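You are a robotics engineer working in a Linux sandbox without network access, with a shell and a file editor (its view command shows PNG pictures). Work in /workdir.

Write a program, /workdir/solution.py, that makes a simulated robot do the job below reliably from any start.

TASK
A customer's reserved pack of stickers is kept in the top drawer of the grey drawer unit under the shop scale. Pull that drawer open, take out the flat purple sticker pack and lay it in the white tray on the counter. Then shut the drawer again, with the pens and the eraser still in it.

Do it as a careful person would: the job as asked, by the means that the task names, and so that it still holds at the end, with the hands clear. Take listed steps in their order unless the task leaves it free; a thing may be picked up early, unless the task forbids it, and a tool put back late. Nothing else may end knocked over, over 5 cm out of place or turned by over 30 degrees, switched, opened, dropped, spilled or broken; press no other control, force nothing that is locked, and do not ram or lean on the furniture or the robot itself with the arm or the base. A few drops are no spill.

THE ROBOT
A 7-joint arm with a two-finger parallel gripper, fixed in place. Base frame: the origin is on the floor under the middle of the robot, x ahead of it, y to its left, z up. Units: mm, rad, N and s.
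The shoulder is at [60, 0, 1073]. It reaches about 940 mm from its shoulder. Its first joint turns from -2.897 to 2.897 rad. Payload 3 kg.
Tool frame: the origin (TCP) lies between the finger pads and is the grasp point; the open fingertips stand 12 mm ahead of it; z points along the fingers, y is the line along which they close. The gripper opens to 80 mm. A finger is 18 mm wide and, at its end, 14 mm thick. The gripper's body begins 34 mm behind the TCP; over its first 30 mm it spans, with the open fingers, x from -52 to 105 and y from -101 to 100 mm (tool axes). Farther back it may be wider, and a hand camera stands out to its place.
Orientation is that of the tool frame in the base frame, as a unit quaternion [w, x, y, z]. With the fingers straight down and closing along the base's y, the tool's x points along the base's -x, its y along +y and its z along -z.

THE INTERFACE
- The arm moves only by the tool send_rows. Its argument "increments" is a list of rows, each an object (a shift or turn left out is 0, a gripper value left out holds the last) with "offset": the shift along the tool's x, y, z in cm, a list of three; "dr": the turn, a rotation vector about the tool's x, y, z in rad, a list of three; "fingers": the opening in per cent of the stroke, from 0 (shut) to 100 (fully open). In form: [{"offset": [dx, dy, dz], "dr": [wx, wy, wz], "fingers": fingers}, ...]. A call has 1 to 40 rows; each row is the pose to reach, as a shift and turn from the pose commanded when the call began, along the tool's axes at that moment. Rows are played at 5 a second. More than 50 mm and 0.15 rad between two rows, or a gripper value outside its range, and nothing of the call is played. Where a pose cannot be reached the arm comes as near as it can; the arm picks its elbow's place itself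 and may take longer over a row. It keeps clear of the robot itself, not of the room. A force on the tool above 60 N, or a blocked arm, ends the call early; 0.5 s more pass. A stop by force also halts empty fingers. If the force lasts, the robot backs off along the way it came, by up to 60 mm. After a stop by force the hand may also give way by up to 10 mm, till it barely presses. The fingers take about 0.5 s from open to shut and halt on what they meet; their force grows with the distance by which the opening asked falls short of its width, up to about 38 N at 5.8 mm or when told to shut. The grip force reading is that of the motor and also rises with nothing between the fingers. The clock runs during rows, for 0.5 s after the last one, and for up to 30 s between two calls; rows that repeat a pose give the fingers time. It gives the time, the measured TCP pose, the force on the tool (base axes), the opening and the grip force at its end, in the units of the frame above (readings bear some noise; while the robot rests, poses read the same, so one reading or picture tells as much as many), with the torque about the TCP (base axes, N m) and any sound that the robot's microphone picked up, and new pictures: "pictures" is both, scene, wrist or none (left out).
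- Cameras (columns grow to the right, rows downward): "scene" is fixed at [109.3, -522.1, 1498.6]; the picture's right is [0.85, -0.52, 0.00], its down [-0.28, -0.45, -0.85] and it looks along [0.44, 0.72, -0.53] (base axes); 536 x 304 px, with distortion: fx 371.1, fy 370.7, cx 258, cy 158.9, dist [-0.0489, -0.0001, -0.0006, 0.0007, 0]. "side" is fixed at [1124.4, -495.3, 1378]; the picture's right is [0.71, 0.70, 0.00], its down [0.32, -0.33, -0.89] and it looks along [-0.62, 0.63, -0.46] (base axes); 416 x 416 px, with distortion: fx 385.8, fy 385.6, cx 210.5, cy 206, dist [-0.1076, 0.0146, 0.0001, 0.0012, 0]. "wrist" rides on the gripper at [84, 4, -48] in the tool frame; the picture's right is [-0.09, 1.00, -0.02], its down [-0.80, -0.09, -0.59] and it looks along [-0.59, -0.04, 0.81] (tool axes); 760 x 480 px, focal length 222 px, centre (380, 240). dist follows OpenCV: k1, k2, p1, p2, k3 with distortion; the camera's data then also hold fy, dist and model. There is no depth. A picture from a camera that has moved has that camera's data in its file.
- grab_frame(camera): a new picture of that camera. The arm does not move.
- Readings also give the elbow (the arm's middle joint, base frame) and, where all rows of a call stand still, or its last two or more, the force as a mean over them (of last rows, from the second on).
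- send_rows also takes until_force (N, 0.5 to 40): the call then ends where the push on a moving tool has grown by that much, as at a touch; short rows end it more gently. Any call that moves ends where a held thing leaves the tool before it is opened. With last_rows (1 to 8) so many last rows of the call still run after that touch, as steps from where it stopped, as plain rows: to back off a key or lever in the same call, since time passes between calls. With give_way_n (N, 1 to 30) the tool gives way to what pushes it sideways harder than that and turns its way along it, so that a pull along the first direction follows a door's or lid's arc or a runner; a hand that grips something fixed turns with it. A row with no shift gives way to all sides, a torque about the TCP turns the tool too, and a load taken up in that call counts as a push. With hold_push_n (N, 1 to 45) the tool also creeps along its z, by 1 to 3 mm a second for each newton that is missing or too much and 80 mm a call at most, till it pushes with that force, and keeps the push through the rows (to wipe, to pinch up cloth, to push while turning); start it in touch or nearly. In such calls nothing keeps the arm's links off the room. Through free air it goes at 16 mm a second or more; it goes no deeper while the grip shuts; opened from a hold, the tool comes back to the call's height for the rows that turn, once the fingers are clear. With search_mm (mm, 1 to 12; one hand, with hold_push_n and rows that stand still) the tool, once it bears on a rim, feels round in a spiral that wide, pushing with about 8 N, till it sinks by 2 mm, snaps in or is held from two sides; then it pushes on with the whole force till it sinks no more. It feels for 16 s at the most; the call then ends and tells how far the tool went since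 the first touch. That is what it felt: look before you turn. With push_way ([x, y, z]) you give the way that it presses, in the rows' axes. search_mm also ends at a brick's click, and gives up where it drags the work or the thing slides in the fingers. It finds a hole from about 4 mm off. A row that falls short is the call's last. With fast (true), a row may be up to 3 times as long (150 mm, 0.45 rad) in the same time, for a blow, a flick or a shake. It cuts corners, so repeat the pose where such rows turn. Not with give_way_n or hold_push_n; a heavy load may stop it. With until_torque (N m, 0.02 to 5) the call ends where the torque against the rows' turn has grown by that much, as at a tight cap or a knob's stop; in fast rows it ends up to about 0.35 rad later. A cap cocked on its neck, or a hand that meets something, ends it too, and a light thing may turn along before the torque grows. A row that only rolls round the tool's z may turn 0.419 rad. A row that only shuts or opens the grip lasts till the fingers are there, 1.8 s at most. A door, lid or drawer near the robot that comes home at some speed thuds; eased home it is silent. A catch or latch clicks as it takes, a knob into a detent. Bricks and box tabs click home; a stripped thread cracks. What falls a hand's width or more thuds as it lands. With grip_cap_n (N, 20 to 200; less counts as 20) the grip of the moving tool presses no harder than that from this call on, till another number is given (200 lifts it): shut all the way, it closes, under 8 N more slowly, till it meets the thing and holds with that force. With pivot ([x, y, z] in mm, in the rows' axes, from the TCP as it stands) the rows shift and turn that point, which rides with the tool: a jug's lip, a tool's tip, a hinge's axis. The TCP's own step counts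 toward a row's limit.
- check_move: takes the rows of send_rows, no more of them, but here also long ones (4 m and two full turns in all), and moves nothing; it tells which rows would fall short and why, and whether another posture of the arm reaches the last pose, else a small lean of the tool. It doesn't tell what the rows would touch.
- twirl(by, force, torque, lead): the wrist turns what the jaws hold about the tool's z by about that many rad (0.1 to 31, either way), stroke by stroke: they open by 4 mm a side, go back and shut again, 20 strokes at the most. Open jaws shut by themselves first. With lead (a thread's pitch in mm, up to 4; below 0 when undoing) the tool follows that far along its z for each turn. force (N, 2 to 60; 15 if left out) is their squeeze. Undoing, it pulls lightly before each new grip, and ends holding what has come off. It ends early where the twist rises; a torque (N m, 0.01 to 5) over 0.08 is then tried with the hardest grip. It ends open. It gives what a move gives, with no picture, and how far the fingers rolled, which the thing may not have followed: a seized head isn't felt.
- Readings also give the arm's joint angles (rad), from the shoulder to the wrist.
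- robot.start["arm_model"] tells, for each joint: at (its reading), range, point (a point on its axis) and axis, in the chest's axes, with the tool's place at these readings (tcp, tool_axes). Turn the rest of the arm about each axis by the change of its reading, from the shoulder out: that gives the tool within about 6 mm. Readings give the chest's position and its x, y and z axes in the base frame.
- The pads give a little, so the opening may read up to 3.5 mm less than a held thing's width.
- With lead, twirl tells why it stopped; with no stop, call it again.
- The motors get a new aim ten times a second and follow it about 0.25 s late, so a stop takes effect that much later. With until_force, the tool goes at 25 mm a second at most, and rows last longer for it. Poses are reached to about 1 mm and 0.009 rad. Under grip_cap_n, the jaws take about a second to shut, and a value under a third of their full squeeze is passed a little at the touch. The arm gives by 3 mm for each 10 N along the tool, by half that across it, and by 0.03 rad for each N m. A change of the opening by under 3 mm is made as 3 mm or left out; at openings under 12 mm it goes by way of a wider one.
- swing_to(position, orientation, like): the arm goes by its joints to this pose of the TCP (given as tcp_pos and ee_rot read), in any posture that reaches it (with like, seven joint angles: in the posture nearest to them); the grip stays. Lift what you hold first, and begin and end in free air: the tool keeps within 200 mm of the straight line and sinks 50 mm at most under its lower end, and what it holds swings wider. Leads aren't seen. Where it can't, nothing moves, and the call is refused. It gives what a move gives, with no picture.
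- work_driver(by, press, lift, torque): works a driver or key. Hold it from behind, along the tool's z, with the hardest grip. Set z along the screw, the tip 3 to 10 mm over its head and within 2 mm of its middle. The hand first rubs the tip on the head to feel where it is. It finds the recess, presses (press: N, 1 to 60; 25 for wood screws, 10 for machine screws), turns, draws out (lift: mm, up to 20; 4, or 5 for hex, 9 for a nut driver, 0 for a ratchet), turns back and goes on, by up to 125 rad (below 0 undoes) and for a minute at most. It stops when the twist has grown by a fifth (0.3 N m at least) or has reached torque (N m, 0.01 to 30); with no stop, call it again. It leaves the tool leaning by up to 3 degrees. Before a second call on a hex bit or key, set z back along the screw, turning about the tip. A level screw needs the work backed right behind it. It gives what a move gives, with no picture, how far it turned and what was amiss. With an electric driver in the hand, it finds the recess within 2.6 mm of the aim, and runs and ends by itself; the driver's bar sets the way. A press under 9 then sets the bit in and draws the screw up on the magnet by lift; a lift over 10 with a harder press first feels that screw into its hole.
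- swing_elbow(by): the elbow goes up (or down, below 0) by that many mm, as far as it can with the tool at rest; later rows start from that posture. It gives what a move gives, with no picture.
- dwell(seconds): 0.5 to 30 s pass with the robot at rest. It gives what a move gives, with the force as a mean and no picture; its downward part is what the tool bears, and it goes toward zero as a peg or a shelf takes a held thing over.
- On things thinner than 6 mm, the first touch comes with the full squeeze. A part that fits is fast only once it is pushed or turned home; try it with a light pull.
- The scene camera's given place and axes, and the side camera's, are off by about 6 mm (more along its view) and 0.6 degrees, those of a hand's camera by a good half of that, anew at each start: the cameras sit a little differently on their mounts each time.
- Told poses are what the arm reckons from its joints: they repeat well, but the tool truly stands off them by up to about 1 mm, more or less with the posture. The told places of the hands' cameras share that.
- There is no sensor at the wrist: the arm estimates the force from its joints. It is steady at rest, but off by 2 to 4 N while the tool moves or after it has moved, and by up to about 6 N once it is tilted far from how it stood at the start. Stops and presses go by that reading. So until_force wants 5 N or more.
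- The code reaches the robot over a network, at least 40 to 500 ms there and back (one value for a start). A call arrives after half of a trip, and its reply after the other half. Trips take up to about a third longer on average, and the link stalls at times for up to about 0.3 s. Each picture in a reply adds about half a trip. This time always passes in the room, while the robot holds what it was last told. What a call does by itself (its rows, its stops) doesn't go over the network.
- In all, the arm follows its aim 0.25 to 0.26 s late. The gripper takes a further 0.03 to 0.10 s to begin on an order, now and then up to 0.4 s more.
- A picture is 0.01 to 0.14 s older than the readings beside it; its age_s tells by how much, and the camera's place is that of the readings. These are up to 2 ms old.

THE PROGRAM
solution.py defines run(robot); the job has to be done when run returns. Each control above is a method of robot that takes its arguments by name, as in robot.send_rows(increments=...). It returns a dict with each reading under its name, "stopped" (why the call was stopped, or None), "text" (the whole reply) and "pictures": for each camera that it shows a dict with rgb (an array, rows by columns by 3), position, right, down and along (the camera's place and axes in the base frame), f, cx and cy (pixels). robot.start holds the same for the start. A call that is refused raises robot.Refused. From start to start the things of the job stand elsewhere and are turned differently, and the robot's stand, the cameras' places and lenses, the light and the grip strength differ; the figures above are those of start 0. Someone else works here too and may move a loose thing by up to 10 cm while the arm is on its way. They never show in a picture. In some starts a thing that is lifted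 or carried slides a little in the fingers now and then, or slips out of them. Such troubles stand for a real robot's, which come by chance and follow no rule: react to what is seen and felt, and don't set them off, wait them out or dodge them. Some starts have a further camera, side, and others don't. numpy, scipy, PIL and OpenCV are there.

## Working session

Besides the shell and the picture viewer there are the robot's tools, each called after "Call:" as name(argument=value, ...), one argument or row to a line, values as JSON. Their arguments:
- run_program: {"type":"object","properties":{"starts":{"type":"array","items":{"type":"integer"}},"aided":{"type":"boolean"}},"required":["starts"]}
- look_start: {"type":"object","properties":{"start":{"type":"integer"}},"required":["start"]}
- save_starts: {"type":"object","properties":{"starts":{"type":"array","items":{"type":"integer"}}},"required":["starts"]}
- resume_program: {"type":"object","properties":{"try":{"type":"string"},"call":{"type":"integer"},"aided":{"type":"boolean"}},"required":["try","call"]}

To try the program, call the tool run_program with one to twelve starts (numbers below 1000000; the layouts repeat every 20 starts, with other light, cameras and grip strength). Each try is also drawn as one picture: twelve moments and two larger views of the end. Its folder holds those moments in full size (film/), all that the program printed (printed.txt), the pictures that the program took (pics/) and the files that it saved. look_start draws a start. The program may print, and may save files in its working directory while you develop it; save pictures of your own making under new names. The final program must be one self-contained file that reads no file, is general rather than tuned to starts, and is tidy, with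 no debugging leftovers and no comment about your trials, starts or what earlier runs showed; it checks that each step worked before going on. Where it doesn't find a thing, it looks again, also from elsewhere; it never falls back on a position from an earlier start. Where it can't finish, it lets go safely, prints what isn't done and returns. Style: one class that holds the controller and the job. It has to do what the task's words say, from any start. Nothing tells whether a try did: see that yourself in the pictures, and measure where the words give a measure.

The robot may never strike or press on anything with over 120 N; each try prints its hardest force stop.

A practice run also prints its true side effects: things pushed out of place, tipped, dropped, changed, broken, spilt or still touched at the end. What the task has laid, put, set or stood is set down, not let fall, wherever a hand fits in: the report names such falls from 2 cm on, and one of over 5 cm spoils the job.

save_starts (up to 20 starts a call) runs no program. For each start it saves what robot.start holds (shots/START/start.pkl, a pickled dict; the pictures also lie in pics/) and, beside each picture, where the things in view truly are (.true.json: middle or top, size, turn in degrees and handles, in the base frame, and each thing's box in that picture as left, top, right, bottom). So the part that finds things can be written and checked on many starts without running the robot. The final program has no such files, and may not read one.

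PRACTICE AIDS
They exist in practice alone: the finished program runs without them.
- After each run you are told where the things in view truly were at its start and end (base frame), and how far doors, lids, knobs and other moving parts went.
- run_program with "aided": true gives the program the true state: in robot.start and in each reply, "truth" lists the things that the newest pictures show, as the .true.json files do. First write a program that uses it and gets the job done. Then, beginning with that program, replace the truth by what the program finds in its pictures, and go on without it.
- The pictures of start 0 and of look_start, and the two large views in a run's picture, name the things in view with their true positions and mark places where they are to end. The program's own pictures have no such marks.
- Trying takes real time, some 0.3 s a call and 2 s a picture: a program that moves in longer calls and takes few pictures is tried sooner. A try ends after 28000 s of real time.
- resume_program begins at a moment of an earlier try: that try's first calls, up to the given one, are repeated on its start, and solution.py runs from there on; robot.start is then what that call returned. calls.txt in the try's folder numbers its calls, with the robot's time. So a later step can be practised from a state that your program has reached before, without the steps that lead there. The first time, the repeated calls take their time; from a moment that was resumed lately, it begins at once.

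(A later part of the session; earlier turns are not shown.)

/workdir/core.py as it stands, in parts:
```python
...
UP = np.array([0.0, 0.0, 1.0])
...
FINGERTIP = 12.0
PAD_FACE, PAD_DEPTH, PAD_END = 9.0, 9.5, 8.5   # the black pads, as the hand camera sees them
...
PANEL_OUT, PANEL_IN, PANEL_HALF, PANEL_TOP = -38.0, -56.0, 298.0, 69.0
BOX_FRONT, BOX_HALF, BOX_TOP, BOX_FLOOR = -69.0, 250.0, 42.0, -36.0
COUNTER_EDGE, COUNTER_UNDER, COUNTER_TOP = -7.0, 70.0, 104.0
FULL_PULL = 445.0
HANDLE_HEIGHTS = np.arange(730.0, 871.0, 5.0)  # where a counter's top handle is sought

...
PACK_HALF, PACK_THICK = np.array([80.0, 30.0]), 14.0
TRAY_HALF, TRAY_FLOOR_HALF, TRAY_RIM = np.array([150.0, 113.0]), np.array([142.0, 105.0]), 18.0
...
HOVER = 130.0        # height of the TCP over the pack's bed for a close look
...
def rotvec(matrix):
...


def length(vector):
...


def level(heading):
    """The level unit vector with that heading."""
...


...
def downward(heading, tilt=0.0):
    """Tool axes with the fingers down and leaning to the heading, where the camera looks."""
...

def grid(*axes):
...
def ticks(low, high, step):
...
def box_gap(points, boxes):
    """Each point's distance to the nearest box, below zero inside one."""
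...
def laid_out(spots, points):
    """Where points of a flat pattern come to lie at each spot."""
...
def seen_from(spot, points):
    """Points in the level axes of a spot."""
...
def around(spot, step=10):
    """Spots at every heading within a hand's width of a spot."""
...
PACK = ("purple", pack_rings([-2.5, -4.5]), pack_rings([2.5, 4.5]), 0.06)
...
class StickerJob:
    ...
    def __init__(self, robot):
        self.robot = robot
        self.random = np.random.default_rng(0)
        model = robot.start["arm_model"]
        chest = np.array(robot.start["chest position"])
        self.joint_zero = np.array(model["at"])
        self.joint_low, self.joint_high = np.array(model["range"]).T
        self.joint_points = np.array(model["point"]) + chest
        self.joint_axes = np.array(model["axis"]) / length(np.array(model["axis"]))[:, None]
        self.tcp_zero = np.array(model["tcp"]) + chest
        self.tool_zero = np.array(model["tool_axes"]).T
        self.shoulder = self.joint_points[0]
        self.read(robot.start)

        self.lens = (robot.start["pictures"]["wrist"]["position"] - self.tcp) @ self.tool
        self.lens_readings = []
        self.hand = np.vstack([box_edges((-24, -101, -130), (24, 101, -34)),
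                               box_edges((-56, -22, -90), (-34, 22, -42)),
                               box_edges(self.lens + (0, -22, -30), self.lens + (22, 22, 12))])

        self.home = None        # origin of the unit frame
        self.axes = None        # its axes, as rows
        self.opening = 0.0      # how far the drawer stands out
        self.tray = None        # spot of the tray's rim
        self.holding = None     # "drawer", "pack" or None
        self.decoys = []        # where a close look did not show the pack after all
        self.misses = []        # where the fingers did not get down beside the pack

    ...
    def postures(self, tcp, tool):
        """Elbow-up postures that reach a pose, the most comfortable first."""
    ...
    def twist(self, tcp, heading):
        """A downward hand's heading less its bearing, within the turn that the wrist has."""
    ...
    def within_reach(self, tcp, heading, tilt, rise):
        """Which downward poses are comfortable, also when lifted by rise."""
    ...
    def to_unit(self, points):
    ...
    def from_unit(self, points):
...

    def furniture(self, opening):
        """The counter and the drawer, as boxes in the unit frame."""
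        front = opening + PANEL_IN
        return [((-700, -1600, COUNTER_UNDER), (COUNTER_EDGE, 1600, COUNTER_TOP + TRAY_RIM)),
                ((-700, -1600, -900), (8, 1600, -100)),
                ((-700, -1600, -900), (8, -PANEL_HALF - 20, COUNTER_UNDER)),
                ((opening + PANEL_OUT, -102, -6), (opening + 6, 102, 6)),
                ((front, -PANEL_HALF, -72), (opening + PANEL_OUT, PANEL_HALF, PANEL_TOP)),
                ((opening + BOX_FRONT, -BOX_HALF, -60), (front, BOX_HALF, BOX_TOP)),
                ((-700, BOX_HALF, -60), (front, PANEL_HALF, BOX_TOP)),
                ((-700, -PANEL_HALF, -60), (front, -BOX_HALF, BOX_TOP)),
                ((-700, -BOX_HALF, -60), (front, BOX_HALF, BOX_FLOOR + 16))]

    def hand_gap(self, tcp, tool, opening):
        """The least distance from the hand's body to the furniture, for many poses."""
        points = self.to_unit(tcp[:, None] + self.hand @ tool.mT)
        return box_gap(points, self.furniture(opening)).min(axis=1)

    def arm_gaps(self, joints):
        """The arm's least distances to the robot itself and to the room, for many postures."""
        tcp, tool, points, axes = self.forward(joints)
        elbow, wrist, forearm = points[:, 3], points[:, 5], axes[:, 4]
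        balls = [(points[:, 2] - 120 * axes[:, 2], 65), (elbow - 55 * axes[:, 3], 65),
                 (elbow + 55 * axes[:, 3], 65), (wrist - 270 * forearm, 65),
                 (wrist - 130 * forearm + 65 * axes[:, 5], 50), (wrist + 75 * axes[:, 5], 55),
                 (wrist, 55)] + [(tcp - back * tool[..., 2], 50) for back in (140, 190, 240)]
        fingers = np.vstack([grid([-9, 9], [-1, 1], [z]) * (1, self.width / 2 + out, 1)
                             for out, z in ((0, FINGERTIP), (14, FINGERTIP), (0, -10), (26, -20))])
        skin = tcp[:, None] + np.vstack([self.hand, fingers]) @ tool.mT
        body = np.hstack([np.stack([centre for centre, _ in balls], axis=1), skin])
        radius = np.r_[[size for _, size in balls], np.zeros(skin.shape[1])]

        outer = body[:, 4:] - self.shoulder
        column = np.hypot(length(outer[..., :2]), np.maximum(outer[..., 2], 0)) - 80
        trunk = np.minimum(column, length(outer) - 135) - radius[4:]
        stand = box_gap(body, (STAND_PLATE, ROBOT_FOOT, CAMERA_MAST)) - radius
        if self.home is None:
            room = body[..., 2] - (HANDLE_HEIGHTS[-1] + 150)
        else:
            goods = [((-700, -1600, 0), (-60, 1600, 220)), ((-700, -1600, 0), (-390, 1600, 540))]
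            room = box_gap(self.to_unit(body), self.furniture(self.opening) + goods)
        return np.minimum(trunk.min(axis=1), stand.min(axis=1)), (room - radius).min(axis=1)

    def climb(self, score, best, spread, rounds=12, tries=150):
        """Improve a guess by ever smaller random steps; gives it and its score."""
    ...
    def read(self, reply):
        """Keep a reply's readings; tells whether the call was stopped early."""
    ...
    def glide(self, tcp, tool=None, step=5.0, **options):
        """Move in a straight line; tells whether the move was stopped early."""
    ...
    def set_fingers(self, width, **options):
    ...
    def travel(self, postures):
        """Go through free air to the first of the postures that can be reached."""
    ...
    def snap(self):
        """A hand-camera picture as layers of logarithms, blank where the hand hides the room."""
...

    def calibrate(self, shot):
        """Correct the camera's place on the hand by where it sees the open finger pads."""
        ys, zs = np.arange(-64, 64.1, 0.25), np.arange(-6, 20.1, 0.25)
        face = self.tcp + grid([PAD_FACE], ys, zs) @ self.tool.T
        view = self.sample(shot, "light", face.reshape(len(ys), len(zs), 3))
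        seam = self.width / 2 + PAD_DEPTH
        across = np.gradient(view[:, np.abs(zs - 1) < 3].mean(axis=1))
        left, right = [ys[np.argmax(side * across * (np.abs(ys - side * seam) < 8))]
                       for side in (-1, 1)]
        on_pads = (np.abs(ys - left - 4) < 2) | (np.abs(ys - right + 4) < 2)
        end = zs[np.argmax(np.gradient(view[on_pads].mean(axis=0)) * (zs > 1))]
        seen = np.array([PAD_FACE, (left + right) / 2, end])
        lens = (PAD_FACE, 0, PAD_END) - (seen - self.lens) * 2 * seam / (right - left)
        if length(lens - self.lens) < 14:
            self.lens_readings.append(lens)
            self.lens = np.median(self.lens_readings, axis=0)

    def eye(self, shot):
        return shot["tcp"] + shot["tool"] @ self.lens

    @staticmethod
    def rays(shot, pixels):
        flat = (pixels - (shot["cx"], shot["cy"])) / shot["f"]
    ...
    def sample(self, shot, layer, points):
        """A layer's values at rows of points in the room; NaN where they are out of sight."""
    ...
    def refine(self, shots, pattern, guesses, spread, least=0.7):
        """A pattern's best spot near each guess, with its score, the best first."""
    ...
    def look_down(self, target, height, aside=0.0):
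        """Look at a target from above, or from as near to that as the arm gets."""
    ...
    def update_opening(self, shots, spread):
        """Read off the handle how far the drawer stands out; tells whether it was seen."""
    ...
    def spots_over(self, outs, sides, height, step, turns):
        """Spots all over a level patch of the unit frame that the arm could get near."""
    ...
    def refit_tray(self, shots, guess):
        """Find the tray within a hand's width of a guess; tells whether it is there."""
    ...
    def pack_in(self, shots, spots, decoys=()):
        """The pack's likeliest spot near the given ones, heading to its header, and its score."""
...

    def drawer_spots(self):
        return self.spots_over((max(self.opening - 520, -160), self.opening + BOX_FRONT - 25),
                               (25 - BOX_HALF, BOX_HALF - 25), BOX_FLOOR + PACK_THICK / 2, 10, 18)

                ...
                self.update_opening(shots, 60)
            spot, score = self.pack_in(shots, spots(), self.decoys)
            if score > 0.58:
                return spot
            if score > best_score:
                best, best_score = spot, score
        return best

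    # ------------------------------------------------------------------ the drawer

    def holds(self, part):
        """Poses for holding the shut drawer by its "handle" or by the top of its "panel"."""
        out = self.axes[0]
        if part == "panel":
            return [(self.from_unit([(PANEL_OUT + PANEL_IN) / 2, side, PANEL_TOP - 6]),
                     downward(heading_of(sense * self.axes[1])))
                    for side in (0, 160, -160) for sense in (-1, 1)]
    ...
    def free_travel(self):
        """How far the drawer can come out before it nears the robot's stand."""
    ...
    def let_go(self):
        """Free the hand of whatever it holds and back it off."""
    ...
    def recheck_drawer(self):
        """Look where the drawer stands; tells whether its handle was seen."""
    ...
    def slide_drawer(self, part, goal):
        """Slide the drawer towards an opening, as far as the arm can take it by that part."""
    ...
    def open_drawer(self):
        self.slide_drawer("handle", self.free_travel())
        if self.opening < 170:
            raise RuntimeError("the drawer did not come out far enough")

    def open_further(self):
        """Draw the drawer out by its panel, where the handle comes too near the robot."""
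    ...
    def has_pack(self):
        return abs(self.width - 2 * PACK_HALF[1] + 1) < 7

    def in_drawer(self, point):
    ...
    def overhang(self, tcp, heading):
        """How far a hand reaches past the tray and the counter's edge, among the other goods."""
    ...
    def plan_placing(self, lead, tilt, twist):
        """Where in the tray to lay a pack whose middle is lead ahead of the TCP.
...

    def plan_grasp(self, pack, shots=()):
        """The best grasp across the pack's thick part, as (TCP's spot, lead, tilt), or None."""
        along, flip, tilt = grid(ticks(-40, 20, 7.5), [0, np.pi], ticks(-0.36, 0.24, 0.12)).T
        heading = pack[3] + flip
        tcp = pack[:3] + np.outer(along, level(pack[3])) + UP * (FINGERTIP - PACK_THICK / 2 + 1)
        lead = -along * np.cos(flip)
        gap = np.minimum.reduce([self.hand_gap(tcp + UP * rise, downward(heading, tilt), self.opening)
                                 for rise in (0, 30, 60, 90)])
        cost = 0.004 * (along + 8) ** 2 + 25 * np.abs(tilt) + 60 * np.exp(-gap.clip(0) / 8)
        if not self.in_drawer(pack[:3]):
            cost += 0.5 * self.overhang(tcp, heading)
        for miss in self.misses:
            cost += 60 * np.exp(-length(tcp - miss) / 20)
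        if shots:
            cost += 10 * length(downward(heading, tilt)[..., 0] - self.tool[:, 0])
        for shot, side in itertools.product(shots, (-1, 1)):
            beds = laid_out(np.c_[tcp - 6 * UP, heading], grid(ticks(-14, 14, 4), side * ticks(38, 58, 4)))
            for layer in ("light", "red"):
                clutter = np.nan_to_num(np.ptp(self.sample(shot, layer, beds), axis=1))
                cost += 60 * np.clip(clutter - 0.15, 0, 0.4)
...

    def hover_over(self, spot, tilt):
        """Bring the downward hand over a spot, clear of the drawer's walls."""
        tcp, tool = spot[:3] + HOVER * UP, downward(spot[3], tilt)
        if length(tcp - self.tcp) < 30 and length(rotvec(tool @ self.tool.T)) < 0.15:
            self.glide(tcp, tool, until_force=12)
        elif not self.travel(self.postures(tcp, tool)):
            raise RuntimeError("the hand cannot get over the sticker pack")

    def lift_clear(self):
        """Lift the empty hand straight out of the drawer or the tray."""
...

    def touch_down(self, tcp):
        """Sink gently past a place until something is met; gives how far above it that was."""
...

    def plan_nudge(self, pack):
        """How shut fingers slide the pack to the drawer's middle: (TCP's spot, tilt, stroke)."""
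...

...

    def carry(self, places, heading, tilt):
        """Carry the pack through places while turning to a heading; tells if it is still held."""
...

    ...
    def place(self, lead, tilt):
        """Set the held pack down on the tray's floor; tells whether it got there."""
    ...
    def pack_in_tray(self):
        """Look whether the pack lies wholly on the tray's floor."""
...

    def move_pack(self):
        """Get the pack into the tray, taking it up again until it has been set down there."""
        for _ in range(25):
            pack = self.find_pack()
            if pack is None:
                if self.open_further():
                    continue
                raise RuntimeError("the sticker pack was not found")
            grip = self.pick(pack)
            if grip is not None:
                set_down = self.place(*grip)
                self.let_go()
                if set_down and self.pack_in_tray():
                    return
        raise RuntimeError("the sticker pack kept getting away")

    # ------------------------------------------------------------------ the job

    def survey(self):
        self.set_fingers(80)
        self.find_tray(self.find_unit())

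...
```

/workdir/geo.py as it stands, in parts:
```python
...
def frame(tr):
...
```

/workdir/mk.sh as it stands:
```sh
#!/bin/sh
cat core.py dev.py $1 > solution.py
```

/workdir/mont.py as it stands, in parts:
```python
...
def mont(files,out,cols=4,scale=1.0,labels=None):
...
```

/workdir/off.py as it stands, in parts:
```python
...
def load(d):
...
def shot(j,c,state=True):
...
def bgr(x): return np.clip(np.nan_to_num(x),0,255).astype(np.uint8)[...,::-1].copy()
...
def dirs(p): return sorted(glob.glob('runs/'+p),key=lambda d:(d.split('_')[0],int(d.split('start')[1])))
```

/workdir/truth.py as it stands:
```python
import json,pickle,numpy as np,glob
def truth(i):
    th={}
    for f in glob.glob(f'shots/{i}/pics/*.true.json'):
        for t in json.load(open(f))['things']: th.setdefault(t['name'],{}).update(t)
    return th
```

```bash
cd /workdir && grep -n "lens\|ERR\|moved" runs/014_start63/log.txt | cut -c1-170 | head -50; cat off.py; cat t11.py; cat mc2.py
```

```text
7:    #4 snap 0 lens [ 85.4   0.3 -47.9] 
12:    #6 snap 1 lens [ 85.4   0.3 -47.9] 
17:    #8 snap 2 lens [ 85.4   0.3 -47.9] 
27:    #11 snap 3 lens [ 85.4   0.3 -47.9] 
32:    #13 snap 4 lens [ 85.4   0.3 -47.9] 
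37:    #15 snap 5 lens [ 85.4   0.3 -47.9] 
57:      #19 snap 6 lens [ 85.4   0.3 -47.9] 
62:  refit_tray -> True (0.2s) ERR [ 1.  -3.2] yaw -0.7
93:      #35 snap 7 lens [ 85.4   0.3 -47.9] 
99:  pack_in -> [[450.41 241.22 767.68   1.11],0.91] (0.3s) u[ 225. -131.  -29.] ERR [-4.3 -6.9] dz -0 yaw -1.2
106:    #37 snap 8 lens [ 85.4   0.3 -47.9] 
109:    pack_in -> [[442.27 239.25 767.68   1.11],0.84] (0.3s) u[ 232. -135.  -29.] ERR [-9.5 -0.3] dz -0 yaw -1.4
112:    #39 snap 9 lens [ 85.4   0.3 -47.9] 
115:    pack_in -> [[442.27 238.04 767.68   1.13],0.84] (0.3s) u[ 233. -134.  -29.] ERR [-10.6  -0.8] dz -0 yaw -0.3
118:  #41 snap 10 lens [ 85.4   0.3 -47.9] 
119:  search purple 0.45 moved [8.2 0.5]
127:      #44 snap 11 lens [ 85.4   0.3 -47.9] 
133:  pack_in -> [[450.24 242.08 767.68   1.11],0.91] (0.3s) u[ 224. -132.  -29.] ERR [-3.6 -6.3] dz -0 yaw -1.1
140:    #46 snap 12 lens [ 85.4   0.3 -47.9] 
143:    pack_in -> [[444.88 240.65 767.68   1.14],0.85] (0.3s) u[ 229. -134.  -29.] ERR [-7.1 -2.1] dz -0 yaw 0.1
146:    #48 snap 13 lens [ 85.4   0.3 -47.9] 
149:    pack_in -> [[443.93 240.7  767.68   1.13],0.86] (0.3s) u[ 230. -135.  -29.] ERR [-7.5 -1.2] dz -0 yaw -0.5
152:  #50 snap 14 lens [ 85.4   0.3 -47.9] 
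153:  search purple 0.62 moved [-13.3   0.6]
161:      #53 snap 15 lens [ 85.4   0.3 -47.9] 
167:  pack_in -> [[449.87 242.11 767.68   1.11],0.93] (0.3s) u[ 225. -132.  -29.] ERR [-3.7 -6. ] dz -0 yaw -1.2
174:    #55 snap 16 lens [ 85.4   0.3 -47.9] 
177:    pack_in -> [[442.03 237.42 767.68   1.12],0.84] (0.3s) u[ 233. -134.  -29.] ERR [-11.3  -0.9] dz -0 yaw -1.0
180:    #57 snap 17 lens [ 85.4   0.3 -47.9] 
183:    pack_in -> [[441.31 236.72 767.68   1.12],0.84] (0.3s) u[ 234. -134.  -29.] ERR [-12.2  -0.5] dz -0 yaw -1.1
186:  #59 snap 18 lens [ 85.4   0.3 -47.9] 
187:  search purple 0.68 moved [4.2 1.4]
211:      #71 snap 19 lens [ 85.4   0.3 -47.9] 
217:  pack_in -> [[533.01 406.3  767.68   3.68],0.91] (0.3s) u[  50. -190.  -29.] ERR [ 8.3 11. ] dz -0 yaw -2.1
263:        #89 snap 20 lens [ 85.4   0.3 -47.9] 
# offline harness: replay stored pictures through the perception code
import pickle,numpy as np,time,glob,cv2,sys
from core import *
import core
from geo import frame
from mont import mont
np.set_printoptions(precision=2,suppress=True,linewidth=200)
class Fake:
    class Refused(Exception):pass
    def __init__(s,start): s.start=start
    def grab_frame(s,camera): return {'pictures':{'wrist':s.pic}}
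def load(d):
    st,S=pickle.load(open(d+'/shots.pkl','rb'))
    return StickerJob(Fake(st)),S
def shot(j,c,state=True):
    c['rgb']=cv2.imdecode(c['png'],1)
    j.robot.pic=c;j.tcp=c['p'];j.tool=c['R'];j.width=c['width'];j.holding=c.get('holding')
    if state:
        for k,v in c['state'].items():
            if k!='lens' or not j.lens_readings: setattr(j,k,v)
    return j.snap()
def top(j,s,spot,half,res=1.0):
    a,b=np.arange(-half[0],half[0]+.1,res),np.arange(-half[1],half[1]+.1,res)
    P=laid_out(spot[None],grid(a,b))[0].reshape(len(a),len(b),3)
    return j.sample({**s,'x':s['rgb'].astype(np.float32)},'x',P)
def bgr(x): return np.clip(np.nan_to_num(x),0,255).astype(np.uint8)[...,::-1].copy()
def packspot(c):
    P=c['truth']['sticker pack'];return np.r_[P['centre'],np.radians(P['yaw']+90)]
def dirs(p): return sorted(glob.glob('runs/'+p),key=lambda d:(d.split('_')[0],int(d.split('start')[1])))
from off import *
ims=[];lab=[]
for a in sys.argv[1:]:
    d,n=a.split(':');j,S=load('runs/'+d)
    k=[k for k,c in enumerate(S) if c['tag'].endswith('pick')][int(n)]
    for k in (k-1,k):
        c=S[k];s=shot(j,c);ims.append(bgr(c['rgb']));lab.append(a[4:])
    h,t=j.attitude();L=open('runs/'+d+'/log.txt').read().split('\n');i=[i for i,l in enumerate(L) if '#%d '%(c['n']+1) in l][0]
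    print(a,'head %.0f tilt %.2f open %.0f'%(np.degrees(h-heading_of(j.axes[0]))%360,t,j.opening),[l.split(' u ')[1].split(' q ')[0] for l in L[i:i+4] if ' u ' in l])
n=len(ims)//2
if n>3: mont(ims[0:6:2]+ims[1:6:2]+ims[6::2]+[ims[0]*0]*(6-n)+ims[7::2],'v/p.png',3,0.62,lab[0:6:2]*2+(lab[6::2]+['']*(6-n))*2)
else: mont(ims[0::2]+ims[1::2],'v/p.png',n,0.62,lab[0::2]*2)
import pickle,sys,time,numpy as np
from core import *
from truth import truth
from geo import frame
from multiprocessing import Pool
np.set_printoptions(precision=2,suppress=True,linewidth=200)
class Fake:
    class Refused(Exception):pass
    def __init__(s,start): s.start=start
def work(i):
    j=StickerJob(Fake(pickle.load(open(f'shots/{i}/start.pkl','rb'))));rg=np.random.default_rng(i)
    T=truth(i);h,h0,a,s=frame(T);j.home=h0;j.axes=np.array([a,s,UP]);j.opening=j.free_travel()
    W=T['weighing tray'];j.tray=np.r_[W['top'][:2],h0[2]+122,np.radians(W['yaw'])]
    bad=[];ns=[];t=time.time()
    for n in range(16):
        while True:
            p=np.r_[j.from_unit([rg.uniform(20,j.opening-100),rg.uniform(-220,220),-29]),rg.uniform(0,2*np.pi)]
            c=j.to_unit(laid_out(p[None],grid([-1,1],[-1,1])*PACK_HALF)[0])
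            if c[:,0].max()<j.opening-70 and np.abs(c[:,1]).max()<250:break
        p0=p.copy();k=0
        try:
            while j.plan_grasp(p) is None:
                spot,tilt,st=j.plan_nudge(p);p[:3]+=st;k+=1
                post=j.postures(spot[:3]+HOVER*UP,downward(spot[3],tilt))
                if not len(post) or np.minimum(*j.arm_gaps(post)).max()<8: raise RuntimeError('hover')
            ns.append(k)
        except RuntimeError as e: bad.append((j.to_unit(p[:3])[:2].round().astype(int).tolist(),round(np.degrees(p[3]-heading_of(a))%360),k,str(e)[:3]))
    return '%d open %.0f nudges %s bad %s %.0fs'%(i,j.opening,np.bincount(ns),bad,time.time()-t)
if __name__=='__main__':
    print('\n'.join(Pool(2).map(work,range(20))))
```

```bash
cd /workdir && cat > t13.py <<'E'
from off import *
def cal(self,shot):
    ys, zs = np.arange(-70, 70.1, 0.25), np.arange(-12, 26.1, 0.25)
    face = self.tcp + grid([PAD_FACE], ys, zs) @ self.tool.T
    return self.sample({**shot,'x':shot['rgb'].astype(np.float32)}, "x", face.reshape(len(ys), len(zs), 3))
ims=[];lab=[]
for d in ['014_start63','014_start64','014_start26']:
    j,S=load('runs/'+d)
    j.calibrate=lambda s:None
    for k in (0,7):
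        s=shot(j,S[k],False);v=cal(j,s);ims.append(bgr(v.transpose(1,0,2)*1.6));lab.append(d)
        print(d,j.lens,s['f'],s['rgb'].shape,s['axes']@j.tool)
mont(ims,'v/p.png',2,1,lab)
E
python t13.py
```

```text
014_start63 [ 85.4   0.3 -47.9] 220.6 (480, 760, 3) [[-0.04  1.    0.01]
 [-0.84 -0.03 -0.55]
 [-0.55 -0.03  0.84]]
014_start63 [ 85.4   0.3 -47.9] 220.6 (480, 760, 3) [[-0.04  1.    0.02]
 [-0.84 -0.02 -0.55]
 [-0.55 -0.03  0.84]]
014_start64 [ 90.6   3.1 -51. ] 222.7 (480, 760, 3) [[ 0.01  1.    0.03]
 [-0.87  0.03 -0.5 ]
 [-0.5  -0.02  0.87]]
014_start64 [ 90.6   3.1 -51. ] 222.7 (480, 760, 3) [[ 0.02  1.    0.04]
 [-0.87  0.03 -0.5 ]
 [-0.5  -0.02  0.87]]
014_start26 [ 86.2   3.8 -47.6] 250.2 (480, 760, 3) [[-0.    1.    0.04]
 [-0.87  0.02 -0.49]
 [-0.49 -0.03  0.87]]
014_start26 [ 86.2   3.8 -47.6] 250.2 (480, 760, 3) [[-0.    1.    0.03]
 [-0.87  0.01 -0.49]
 [-0.49 -0.03  0.87]]
```

View /workdir/v/p.png

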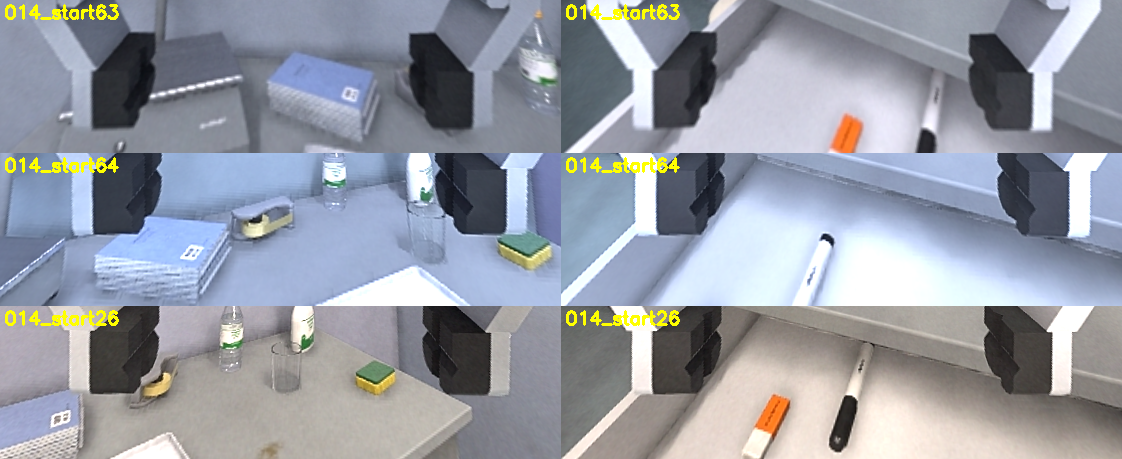

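```bash
cd /workdir && cp core.py core_v1.py && python - <<'E'
s=open('core.py').read()
a=s.index('    def calibrate(self, shot):');b=s.index('    def eye(self, shot):')
new='''    def calibrate(self, shot):
        """Correct the camera's place on the hand by where it sees the edges of the open pads."""
        seam = self.width / 2 + PAD_DEPTH
        edges = np.vstack([np.vstack([grid([PAD_FACE], [seam + out], ticks(-3, 6, 1.5)),
                                      grid([PAD_FACE], seam - ticks(2, 8, 1.5), [PAD_END + out])])
                           for out in (0.3, 0.7, 1.5, 2.5, -0.3, -0.7, -1.5, -2.5)])
        edges = np.stack([edges, edges * (1, -1, 1)], axis=1).reshape(-1, 3)

        def contrast(shifts):
            points = self.tcp + (edges - shifts[:, None]) @ self.tool.T
            bright, dark = np.hsplit(self.sample(shot, "light", points), 2)
            return np.nan_to_num(np.tanh(bright - dark)).mean(axis=1)

        shifts = grid(ticks(-14, 14, 2), ticks(-14, 14, 2), ticks(-30, 30, 2))
        shifts = shifts @ shot["axes"] @ self.tool
        shift, score = self.climb(contrast, shifts[contrast(shifts).argmax()], 1.0)
        if score > 0.3:
            self.lens_readings.append(self.lens + shift)
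            self.lens = np.median(self.lens_readings, axis=0)
        self.sc = score

'''
open('core.py','w').write(s[:a]+new+s[b:])
E
cat > t14.py <<'E'
from off import *
seen=set()
for d in dirs('*')[::-1]:
    k=int(d.split('start')[1])
    if k in seen: continue
    try: j,S=load(d)
    except Exception: continue
    seen.add(k);l0=j.lens.copy();sc=[];t=time.time()
    for c in [c for c in S if c['width']>75][:10]:
        s=shot(j,c,False);sc.append(j.sc)
    A=s['axes']@j.tool;R=np.array(j.lens_readings)
    print(k,'shift',((j.lens-l0)@A.T).round(1),'vs old',(j.lens-S[-1]['state']['lens']).round(1),'maxdev %.1f'%length(R-j.lens).max(),'score %.2f %.2f'%(min(sc),max(sc)),len(R),'%.2fs'%((time.time()-t)/10))
E
python t14.py
```

```text
64 shift [-5.1  1.4  4.3] vs old [-0.1 -0.1  0.1] maxdev 0.4 score 0.60 0.75 10 0.09s
63 shift [ -1.    5.3 -13.7] vs old [  3.1  -0.8 -14.3] maxdev 0.5 score 0.60 0.70 10 0.08s
59 shift [ 1.1  3.4 -0.8] vs old [-0.1  0.   0. ] maxdev 0.7 score 0.48 0.73 10 0.08s
55 shift [ 1.9 -0.5 -0.6] vs old [ 0. -0. -0.] maxdev 0.4 score 0.51 0.74 10 0.08s
53 shift [-2.  -3.8  1.2] vs old [-0.  0. -0.] maxdev 0.3 score 0.56 0.76 10 0.08s
50 shift [ 0.8 -0.3  2.8] vs old [-0.1  0.1  0. ] maxdev 0.5 score 0.60 0.79 10 0.08s
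28 shift [-5.3  0.7  2.7] vs old [-0.  0. -0.] maxdev 0.3 score 0.64 0.76 10 0.08s
26 shift [-2.6  1.  -0.2] vs old [-0.1 -0.1  0.1] maxdev 0.2 score 0.66 0.81 10 0.08s
48 shift [ 0.5  2.8 -5. ] vs old [-0.   0.   0.1] maxdev 0.4 score 0.60 0.69 10 0.08s
46 shift [-5.6  0.8 -2.1] vs old [-0.  -0.  -0.1] maxdev 0.3 score 0.63 0.76 10 0.08s
45 shift [ 1.  -3.3 -4.2] vs old [-0.   0.   0.1] maxdev 0.5 score 0.52 0.68 10 0.08s
44 shift [ 0.4  5.2 -6.2] vs old [-0.   0.   0.1] maxdev 0.7 score 0.61 0.72 10 0.08s
43 shift [-0.3 -1.2 -6.2] vs old [-0.  -0.   0.1] maxdev 0.3 score 0.62 0.73 10 0.08s
42 shift [-2.7  1.  -0.7] vs old [0.1 0.1 0. ] maxdev 0.6 score 0.62 0.72 10 0.08s
41 shift [ 0.2 -3.3 -5.2] vs old [-0.1  0.   0.1] maxdev 0.3 score 0.68 0.74 10 0.08s
40 shift [-1.9  6.7 -0.7] vs old [-0.1  0.   0.1] maxdev 4.2 score 0.59 0.75 10 0.08s
39 shift [-1.4 -1.7  0.2] vs old [-0.1  0.   0. ] maxdev 0.7 score 0.47 0.71 10 0.08s
38 shift [-1.7  0.7 -8.6] vs old [ 0. -0. -0.] maxdev 1.0 score 0.53 0.73 10 0.08s
37 shift [-0.8  2.1 -2.5] vs old [-0.  0.  0.] maxdev 0.6 score 0.65 0.68 10 0.08s
36 shift [-1.  -0.8 -3.9] vs old [-0.  -0.  -0.1] maxdev 0.7 score 0.50 0.68 10 0.08s
49 shift [ 1.4 -3.8  1. ] vs old [-0. -0. -0.] maxdev 0.3 score 0.60 0.72 10 0.08s
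35 shift [ 0.6  0.9 -4. ] vs old [ 0.  -0.  -0.1] maxdev 0.6 score 0.51 0.74 10 0.08s
34 shift [ 0.9 -0.   0.9] vs old [-0. -0. -0.] maxdev 0.4 score 0.67 0.74 10 0.08s
33 shift [ 0.3 -2.9 -1. ] vs old [-0.1  0.   0.1] maxdev 0.6 score 0.49 0.74 10 0.08s
30 shift [1.  0.4 1.9] vs old [ 0.  -0.1  0.2] maxdev 0.2 score 0.63 0.73 10 0.08s
32 shift [-0.6  3.5 -4.6] vs old [0. 0. 0.] maxdev 0.3 score 0.59 0.75 10 0.08s
31 shift [0.7 1.4 4.4] vs old [-0.1  0.  -0. ] maxdev 0.4 score 0.62 0.72 10 0.08s
29 shift [ 0.7 -4.  -7. ] vs old [-0.  0. -0.] maxdev 0.5 score 0.58 0.69 10 0.08s
27 shift [-0.5 -2.3 -3.5] vs old [-0.1 -0.1  0.2] maxdev 0.3 score 0.67 0.79 10 0.08s
25 shift [-4.2  1.7  4.2] vs old [-0.1 -0.  -0. ] maxdev 0.6 score 0.52 0.69 10 0.08s
24 shift [ 0.3  0.3 -4.1] vs old [-0.1 -0.   0.1] maxdev 0.5 score 0.65 0.76 10 0.08s
23 shift [-3.3  0.6 -6.3] vs old [-0.  0.  0.] maxdev 0.4 score 0.63 0.75 10 0.08s
22 shift [-3.2  0.4 -6.9] vs old [-0.1 -0.  -0. ] maxdev 0.7 score 0.50 0.68 10 0.08s
21 shift [-0.6  0.4  7.8] vs old [0.1 0.1 0. ] maxdev 17.3 score 0.41 0.75 10 0.08s
20 shift [-3.6 -4.1  1.4] vs old [ 0.   0.  -0.4] maxdev 1.2 score 0.62 0.70 10 0.08s
19 shift [-4.9 -0.4 11.8] vs old [-0.   0.   0.1] maxdev 0.6 score 0.53 0.78 10 0.08s
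16 shift [-0.2 -3.5 -6.4] vs old [-0.  0.  0.] maxdev 0.8 score 0.49 0.70 10 0.08s
13 shift [-3.6 -1.4  2.2] vs old [-0.  -0.1 -0. ] maxdev 0.4 score 0.56 0.77 10 0.08s
12 shift [-1.3 -0.9  1.4] vs old [-0. -0.  0.] maxdev 0.7 score 0.48 0.74 10 0.08s
7 shift [-3.8  1.  -4. ] vs old [ 0.  -0.  -0.1] maxdev 0.4 score 0.62 0.72 10 0.08s
1 shift [-1.6 -0.2  0.6] vs old [0.2 0.1 0. ] maxdev 0.4 score 0.66 0.73 10 0.08s
18 shift [ 2.  -1.3 -3.2] vs old [-0.  -0.   0.1] maxdev 0.6 score 0.47 0.73 10 0.08s
17 shift [-2.7 -1.3 -2. ] vs old [-0.1 -0.   0. ] maxdev 0.3 score 0.59 0.70 10 0.08s
15 shift [ 0.5 -1.3 -0.6] vs old [-0.1 -0.   0. ] maxdev 0.5 score 0.54 0.77 10 0.08s
14 shift [-0.5  2.2  4.3] vs old [-0. -0.  0.] maxdev 0.3 score 0.65 0.72 10 0.08s
11 shift [ 4.6  2.  -8.7] vs old [ 0. -0.  0.] maxdev 0.4 score 0.65 0.75 10 0.08s
10 shift [-0.4 -1.3  4. ] vs old [-0.   0.  -0.1] maxdev 0.4 score 0.63 0.77 10 0.08s
9 shift [-0.   0.  -5.7] vs old [-0.1 -0.  -0. ] maxdev 0.2 score 0.58 0.72 10 0.08s
8 shift [-1.5 -1.1  0.6] vs old [-0.  -0.   0.1] maxdev 0.4 score 0.63 0.74 10 0.08s
6 shift [-1.8  3.2 -7. ] vs old [-0.1  0.   0.1] maxdev 0.4 score 0.65 0.75 10 0.08s
5 shift [-0.8  0.6 -2. ] vs old [ 0.  -0.  -0.1] maxdev 0.6 score 0.50 0.74 10 0.08s
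4 shift [-1.8  4.7  6.8] vs old [-0.1 -0.   0.2] maxdev 0.3 score 0.51 0.79 10 0.08s
3 shift [ 0.9  1.  -1.4] vs old [-0. -0. -0.] maxdev 0.3 score 0.60 0.73 10 0.08s
2 shift [ 0.6  1.4 -1. ] vs old [-0. -0.  0.] maxdev 0.2 score 0.55 0.71 10 0.08s
0 shift [ 1.6  1.3 -5.1] vs old [-0.  0. -0.] maxdev 0.4 score 0.57 0.75 10 0.08s
```

```bash
cd /workdir && sed -i '/self.sc = score/d; s/        if score > 0.3:/        if score > 0.42:/' core.py && cat truth.py && python - <<'E'
from truth import truth
import numpy as np
T=truth(0)
for k,v in T.items(): print(k,{a:b for a,b in v.items() if a not in('box','name')})
for i in range(20):
    T=truth(i);D=T['top supply unit drawer'];print(i,{k:v for k,v in D.items() if k in('size','range','now','travel','max')},T.get('weighing tray',{}).get('size'),T.get('sticker pack',{}).get('size'))
E
```

```text
import json,pickle,numpy as np,glob
def truth(i):
    th={}
    for f in glob.glob(f'shots/{i}/pics/*.true.json'):
        for t in json.load(open(f))['things']: th.setdefault(t['name'],{}).update(t)
    return th
top supply unit drawer {'centre': [929.0, 223.0, 782.0], 'handles': [[753.0, 52.0, 800.0]], 'moves': 'slides', 'axis': [-0.72, -0.7, 0.0], 'now': 94.7, 'shut_open': [0.0, 475.0]}
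sticker pack {'centre': [874.0, 176.0, 771.0], 'size': [60.0, 160.0, 14.0], 'yaw': -97.0, 'tilt': 0, 'foot_top_z': [764.0, 778.0]}
weighing tray {'top': [628.0, 549.0, 906.0], 'size': [290.0, 216.0], 'yaw': 119.0}
0 {'now': 94.7} [290.0, 216.0] [60.0, 160.0, 14.0]
1 {'now': 88.8} [300.0, 225.0, 18.0] [60.0, 160.0, 14.0]
2 {'now': 55.1} [290.0, 216.0] [60.0, 160.0, 14.0]
3 {'now': 0.0} [290.0, 216.0] None
4 {'now': 83.9} [290.0, 216.0] [60.0, 160.0, 14.0]
5 {'now': 54.8} [300.0, 225.0, 18.0] [60.0, 160.0, 14.0]
6 {'now': 0.0} [300.0, 225.0, 18.0] None
7 {'now': 0.0} [290.0, 216.0] None
8 {'now': 0.0} [290.0, 216.0] None
9 {'now': 0.0} [300.0, 225.0, 18.0] None
10 {'now': 39.8} [300.0, 225.0, 18.0] None
11 {'now': 27.4} [290.0, 216.0] None
12 {'now': 0.0} [290.0, 216.0] None
13 {'now': 88.2} [290.0, 216.0] [60.0, 160.0, 14.0]
14 {'now': 91.7} [290.0, 216.0] [60.0, 160.0, 14.0]
15 {'now': 0.0} [300.0, 225.0, 18.0] None
16 {'now': 43.0} [290.0, 216.0] None
17 {'now': 50.6} [300.0, 225.0, 18.0] [60.0, 160.0, 14.0]
18 {'now': 40.7} [290.0, 216.0] None
19 {'now': 0.0} [290.0, 216.0] None
```

```bash
cd /workdir && python - <<'E'
s=open('core.py').read()
def rep(a,b,n=1):
    global s
    assert s.count(a)==n,(a,s.count(a))
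    s=s.replace(a,b)
def between(a,b,new):
    global s
    i=s.index(a);k=s.index(b,i);s=s[:i]+new+s[k:]
rep("FULL_PULL = 445.0\n","FIRST_PULL, FULL_PULL = 445.0, 468.0\n")
rep('self.slide_drawer("handle", self.free_travel())','self.slide_drawer("handle", min(FIRST_PULL, self.free_travel()))')
rep("self.misses = []        # where the fingers did not get down beside the pack","self.misses = []        # spots of the grasps that have failed since the last good one")
between("    def drawer_spots(self):","    # ------------------------------------------------------------------ the drawer",'''    def pack_spots(self):
        """Spots in the drawer, and on the counter as far as the tray's far side."""
        side = self.to_unit(self.tray[:3])[1]
        sides = (-100 * np.sign(side), side + 250 * np.sign(side))
        return np.vstack([
            self.spots_over((-90, self.opening + BOX_FRONT - 25), (25 - BOX_HALF, BOX_HALF - 25),
                            BOX_FLOOR + PACK_THICK / 2, 10, 18),
            self.spots_over((-350, COUNTER_EDGE), sides, COUNTER_TOP + PACK_THICK / 2 + 2, 10, 18)])

    def find_pack(self):
        """Look for the pack, from several sides if need be; gives its spot and its picture."""
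        middle = self.from_unit([(self.opening + BOX_FRONT) / 2, 0, BOX_FLOOR])
        halfway = (self.from_unit([-60, 0, COUNTER_TOP]) + self.tray[:3]) / 2
        views = [(middle, 380), (halfway, 320), (self.tray[:3], 320)]
        best, best_score = (None, []), 0.4
        for aside, (target, height) in itertools.product((0.0, -0.25, 0.25), views):
            shots = self.look_down(target, height, aside)
            if not shots:
                continue
            self.update_opening(shots, 60)
            if not self.in_drawer(target):
                self.refit_tray(shots, self.tray)
            spot, score = self.pack_in(shots, self.pack_spots(), self.decoys)
            if score > 0.58 and self.in_drawer(spot[:3]) == self.in_drawer(target):
                return spot, shots
            if score > best_score:
                best, best_score = (spot, shots), score
        return best

''')
rep("return abs(self.width - 2 * PACK_HALF[1] + 1) < 7","return abs(self.width - 2 * PACK_HALF[1] + 1) < 5")
between("    def plan_grasp(self","    def hover_over(",'''    def clutter(self, shots, points):
        """How uneven the ground looks over each row of points."""
        spread = [np.ptp(self.sample(shot, layer, points), axis=1)
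                  for shot in shots for layer in ("light", "red")]
        return np.clip(np.nan_to_num(spread) - 0.15, 0, 0.4).sum(axis=0)

    def rim_gap(self, tcp, heading):
        """The least distance from the tray's rim to the way that the fingers close along."""
        ways = grid([-PAD_FACE, PAD_FACE], np.r_[-54:-29:4, 30:55:4])
        points = seen_from(self.tray, laid_out(np.c_[tcp, heading], ways))
        return np.abs((np.abs(points) - TRAY_HALF + 2).max(axis=2)).min(axis=1)

    def plan_grasp(self, pack, shots=()):
        """The best grasp across the pack's thick part, as (TCP's spot, lead, tilt), or None."""
        along, flip, tilt = grid(ticks(-40, 20, 7.5), [0, np.pi], ticks(-0.36, 0.24, 0.12)).T
        heading = pack[3] + flip
        tool = downward(heading, tilt)
        tcp = pack[:3] + np.outer(along, level(pack[3])) + UP * (FINGERTIP - PACK_THICK / 2 + 1)
        lead = -along * np.cos(flip)
        gap = np.minimum.reduce([self.hand_gap(tcp + UP * rise, tool) for rise in (0, 30, 60, 90)])
        cost = 0.004 * (along + 8) ** 2 + 25 * np.abs(tilt) + 60 * np.exp(-gap.clip(0) / 8)
        if not self.in_drawer(pack[:3]):
            rim = self.rim_gap(tcp, heading)
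            cost += 0.5 * self.overhang(tcp, heading) + 80 * np.exp(-rim / 8)
            gap = np.minimum(gap, rim)
        for miss in self.misses:
            apart = length(tcp - miss[:3])
            cost += 50 * np.exp(-apart / 20) + 15 * np.cos(heading - miss[3]) * (apart < 70)
        if shots:
            cost += 10 * length(tool[..., 0] - self.tool[:, 0])
            for side in (-1, 1):
                bed = grid(ticks(-14, 14, 4), side * ticks(38, 58, 4))
                cost += 60 * self.clutter(shots, laid_out(np.c_[tcp - 6 * UP, heading], bed))
        cost[(gap < 5) | ~self.within_reach(tcp, heading, tilt, HOVER)] = np.inf
        best, best_cost = None, np.inf
        for i in np.argsort(cost):
            if cost[i] >= best_cost:
                break
            placing = self.plan_placing(lead[i], tilt[i], self.twist(tcp[i], heading[i]))[2]
            if cost[i] + placing < best_cost:
                best, best_cost = (np.r_[tcp[i], heading[i]], lead[i], tilt[i]), cost[i] + placing
        return best

''')
rep('''    def hand_gap(self, tcp, tool, opening):''','''    def hand_gap(self, tcp, tool):''')
rep("return box_gap(points, self.furniture(opening)).min(axis=1)","return box_gap(points, self.furniture()).min(axis=1)")
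rep("self.furniture(self.opening) + goods","self.furniture() + goods")
rep('''    def furniture(self, opening):
        """The counter and the drawer, as boxes in the unit frame."""
        front = opening + PANEL_IN
''','''    def furniture(self):
        """The counter and the drawer, as boxes in the unit frame."""
        opening, front = self.opening, self.opening + PANEL_IN
''')
between("    def hover_over(","    def lift_clear(",'''    def hover_over(self, spot, tilt):
        """Bring the downward hand over a spot; tells whether it got there."""
        tcp, tool = spot[:3] + HOVER * UP, downward(spot[3], tilt)
        if length(tcp - self.tcp) < 30 and length(rotvec(tool @ self.tool.T)) < 0.15:
            return not self.glide(tcp, tool, until_force=12)
        return self.travel(self.postures(tcp, tool))

''')
between("    def plan_nudge(","    def carry(",'''    def free_strokes(self, pack, shots):
        """Short slides that take the pack towards open ground, the least hindered first."""
        size, heading = grid([25, 45], np.arange(16) * np.pi / 8).T
        ends = pack + np.c_[size[:, None] * level(heading), np.zeros_like(size)]
        if self.in_drawer(pack[:3]):
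            goal = self.from_unit([0.6 * (self.opening + BOX_FRONT), 0, 0])
        else:
            goal = self.from_unit([COUNTER_EDGE - 50, self.to_unit(self.tray[:3])[1] / 3, 0])
            if (np.abs(seen_from(self.tray, pack[:3])) < TRAY_HALF).all():
                goal = self.tray
            brink = max(COUNTER_EDGE - 35, self.to_unit(pack[:3])[0] - 10)
            ends = ends[self.to_unit(ends[:, :3])[:, 0] < brink]
        ground = laid_out(ends, grid(ticks(-80, 80, 10), ticks(-55, 55, 10)))
        patches = ground.reshape(-1, 1, 3) + grid([-5, 0, 5], [-5, 0, 5], [0])
        beside = (np.abs(seen_from(pack, ground)) > PACK_HALF + 12).any(axis=2)
        hindrance = (self.clutter(shots, patches).reshape(beside.shape) * beside).sum(axis=1)
        return (ends - pack)[np.argsort(length(ends[:, :2] - goal[:2]) + 5 * hindrance), :3]

    def plan_nudge(self, pack, stroke):
        """Where shut fingers press on the pack to slide it: (TCP's spot, tilt), or None."""
        trials = grid(ticks(-72, 72, 18), [-20, 0, 20], np.arange(24) * np.pi / 12,
                      [-0.6, -0.4, -0.2, 0, 0.15, 0.3])
        along, across, heading, tilt = trials.T
        tool = downward(heading, tilt)
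        tips = laid_out(pack[None], trials[:, :2])[0]
        tcp = tips - FINGERTIP * tool[..., 2] + np.outer(3 + PAD_FACE * np.abs(np.sin(tilt)), UP)
        gap = np.minimum.reduce([self.hand_gap(tcp + shift, tool)
                                 for shift in (0, 40 * UP, 80 * UP, stroke, stroke + 60 * UP)])
        cost = (0.005 * (along + 10) ** 2 + 0.4 * np.abs(across) + 25 * np.abs(tilt)
                + 60 * np.exp(-gap.clip(0) / 10))
        if not self.in_drawer(pack[:3]):
            cost += self.overhang(tcp, heading)
            cost[self.to_unit(tips)[:, 0] > COUNTER_EDGE - 10] = np.inf
        cost[(gap < 6) | ~self.within_reach(tcp, heading, tilt, HOVER)] = np.inf
        i = cost.argmin()
        return None if np.isinf(cost[i]) else (np.r_[tcp[i], heading[i]], tilt[i])

    def nudge(self, pack, shots):
        """Slide the pack away from what keeps the fingers from it; tells if they got to it."""
        for stroke in self.free_strokes(pack, shots)[:3]:
            plan = self.plan_nudge(pack, stroke)
            if plan is not None and self.hover_over(*plan):
                break
        else:
            return False
        self.set_fingers(0)
        self.glide(plan[0][:3] + 25 * UP, until_force=8)
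        touched = -10 < self.touch_down(plan[0][:3]) < 25
        if touched:
            self.glide(self.tcp + stroke, hold_push_n=6, push_way=(-UP @ self.tool).tolist())
        self.lift_clear()
        self.set_fingers(80)
        if self.in_drawer(pack[:3]):
            self.recheck_drawer()
        return touched

    def make_room(self, pack, shots):
        """Free a pack that cannot be taken as it lies, by the drawer if that will do."""
        deep = self.in_drawer(pack[:3]) and self.to_unit(pack[:3])[0] < 130
        if not (deep and self.open_further() or self.nudge(pack, shots)):
            self.decoys.append(pack[:3])

    def aim(self, pack):
        """Hover over the pack until two looks agree; gives its spot and the grasp, or None."""
        shots = []
        for tolerance in (0, 5, 10, 15, 15):
            grasp = self.plan_grasp(pack, shots)
            if grasp is None or not self.hover_over(grasp[0], grasp[2]):
                break
            spot, lead, tilt = grasp
            before, shots = pack, [self.snap()]
            pack, score = self.pack_in(shots, around(before))
            if score < 0.55:
                self.decoys.append(before[:3])
                return None
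            shift = pack[:3] - before[:3]
            if length(shift) < tolerance and np.cos(pack[3] - before[3]) > 0.997:
                return pack, (spot + np.r_[shift, 0], lead, tilt)
        self.misses.append(pack if grasp is None else grasp[0])
        return None

    def pick(self, pack):
        """Take the pack from where it was seen; gives (lead, tilt), or None to look again."""
        aimed = self.aim(pack)
        if aimed is None:
            return None
        pack, (spot, lead, tilt) = aimed
        leeway = min(len(self.misses), 4)
        self.glide(spot[:3] + 30 * UP, downward(spot[3], tilt), until_force=8)
        seen, score = self.refine([self.snap()], PACK, [pack], (4, 4, 0, 0.04), least=0.4)[0]
        if score > 0.55 - 0.08 * leeway and (np.abs(seen_from(pack, seen[:3])) < (18, 8)).all():
            if self.touch_down(spot[:3]) < 7 + 4 * leeway:
                self.glide(self.tcp + 1.5 * UP)
                self.set_fingers(0, grip_cap_n=22)
                if self.has_pack():
                    self.holding, self.misses = "pack", []
                    return lead, tilt
                self.set_fingers(80)
        self.misses.append(spot)
        self.lift_clear()
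        return None

''')
between("    def move_pack(","    # ------------------------------------------------------------------ the job",'''    def move_pack(self):
        """Get the pack into the tray, taking it up again until it has been set down there."""
        patience = 2
        for _ in range(25):
            pack, shots = self.find_pack()
            if pack is None:
                if not self.open_further():
                    raise RuntimeError("the sticker pack was not found within reach")
            elif len(self.misses) >= patience or self.plan_grasp(pack) is None:
                patience = len(self.misses) + 2
                self.make_room(pack, shots)
            elif (grip := self.pick(pack)) is not None:
                patience = 2
                set_down = self.place(*grip)
                self.let_go()
                if set_down and self.pack_in_tray():
                    return
        raise RuntimeError("the sticker pack kept getting away")

''')
open('core.py','w').write(s)
E
./mk.sh hook2.py && python -c "import solution" && python --version
```

```text
Python 3.13.15
```

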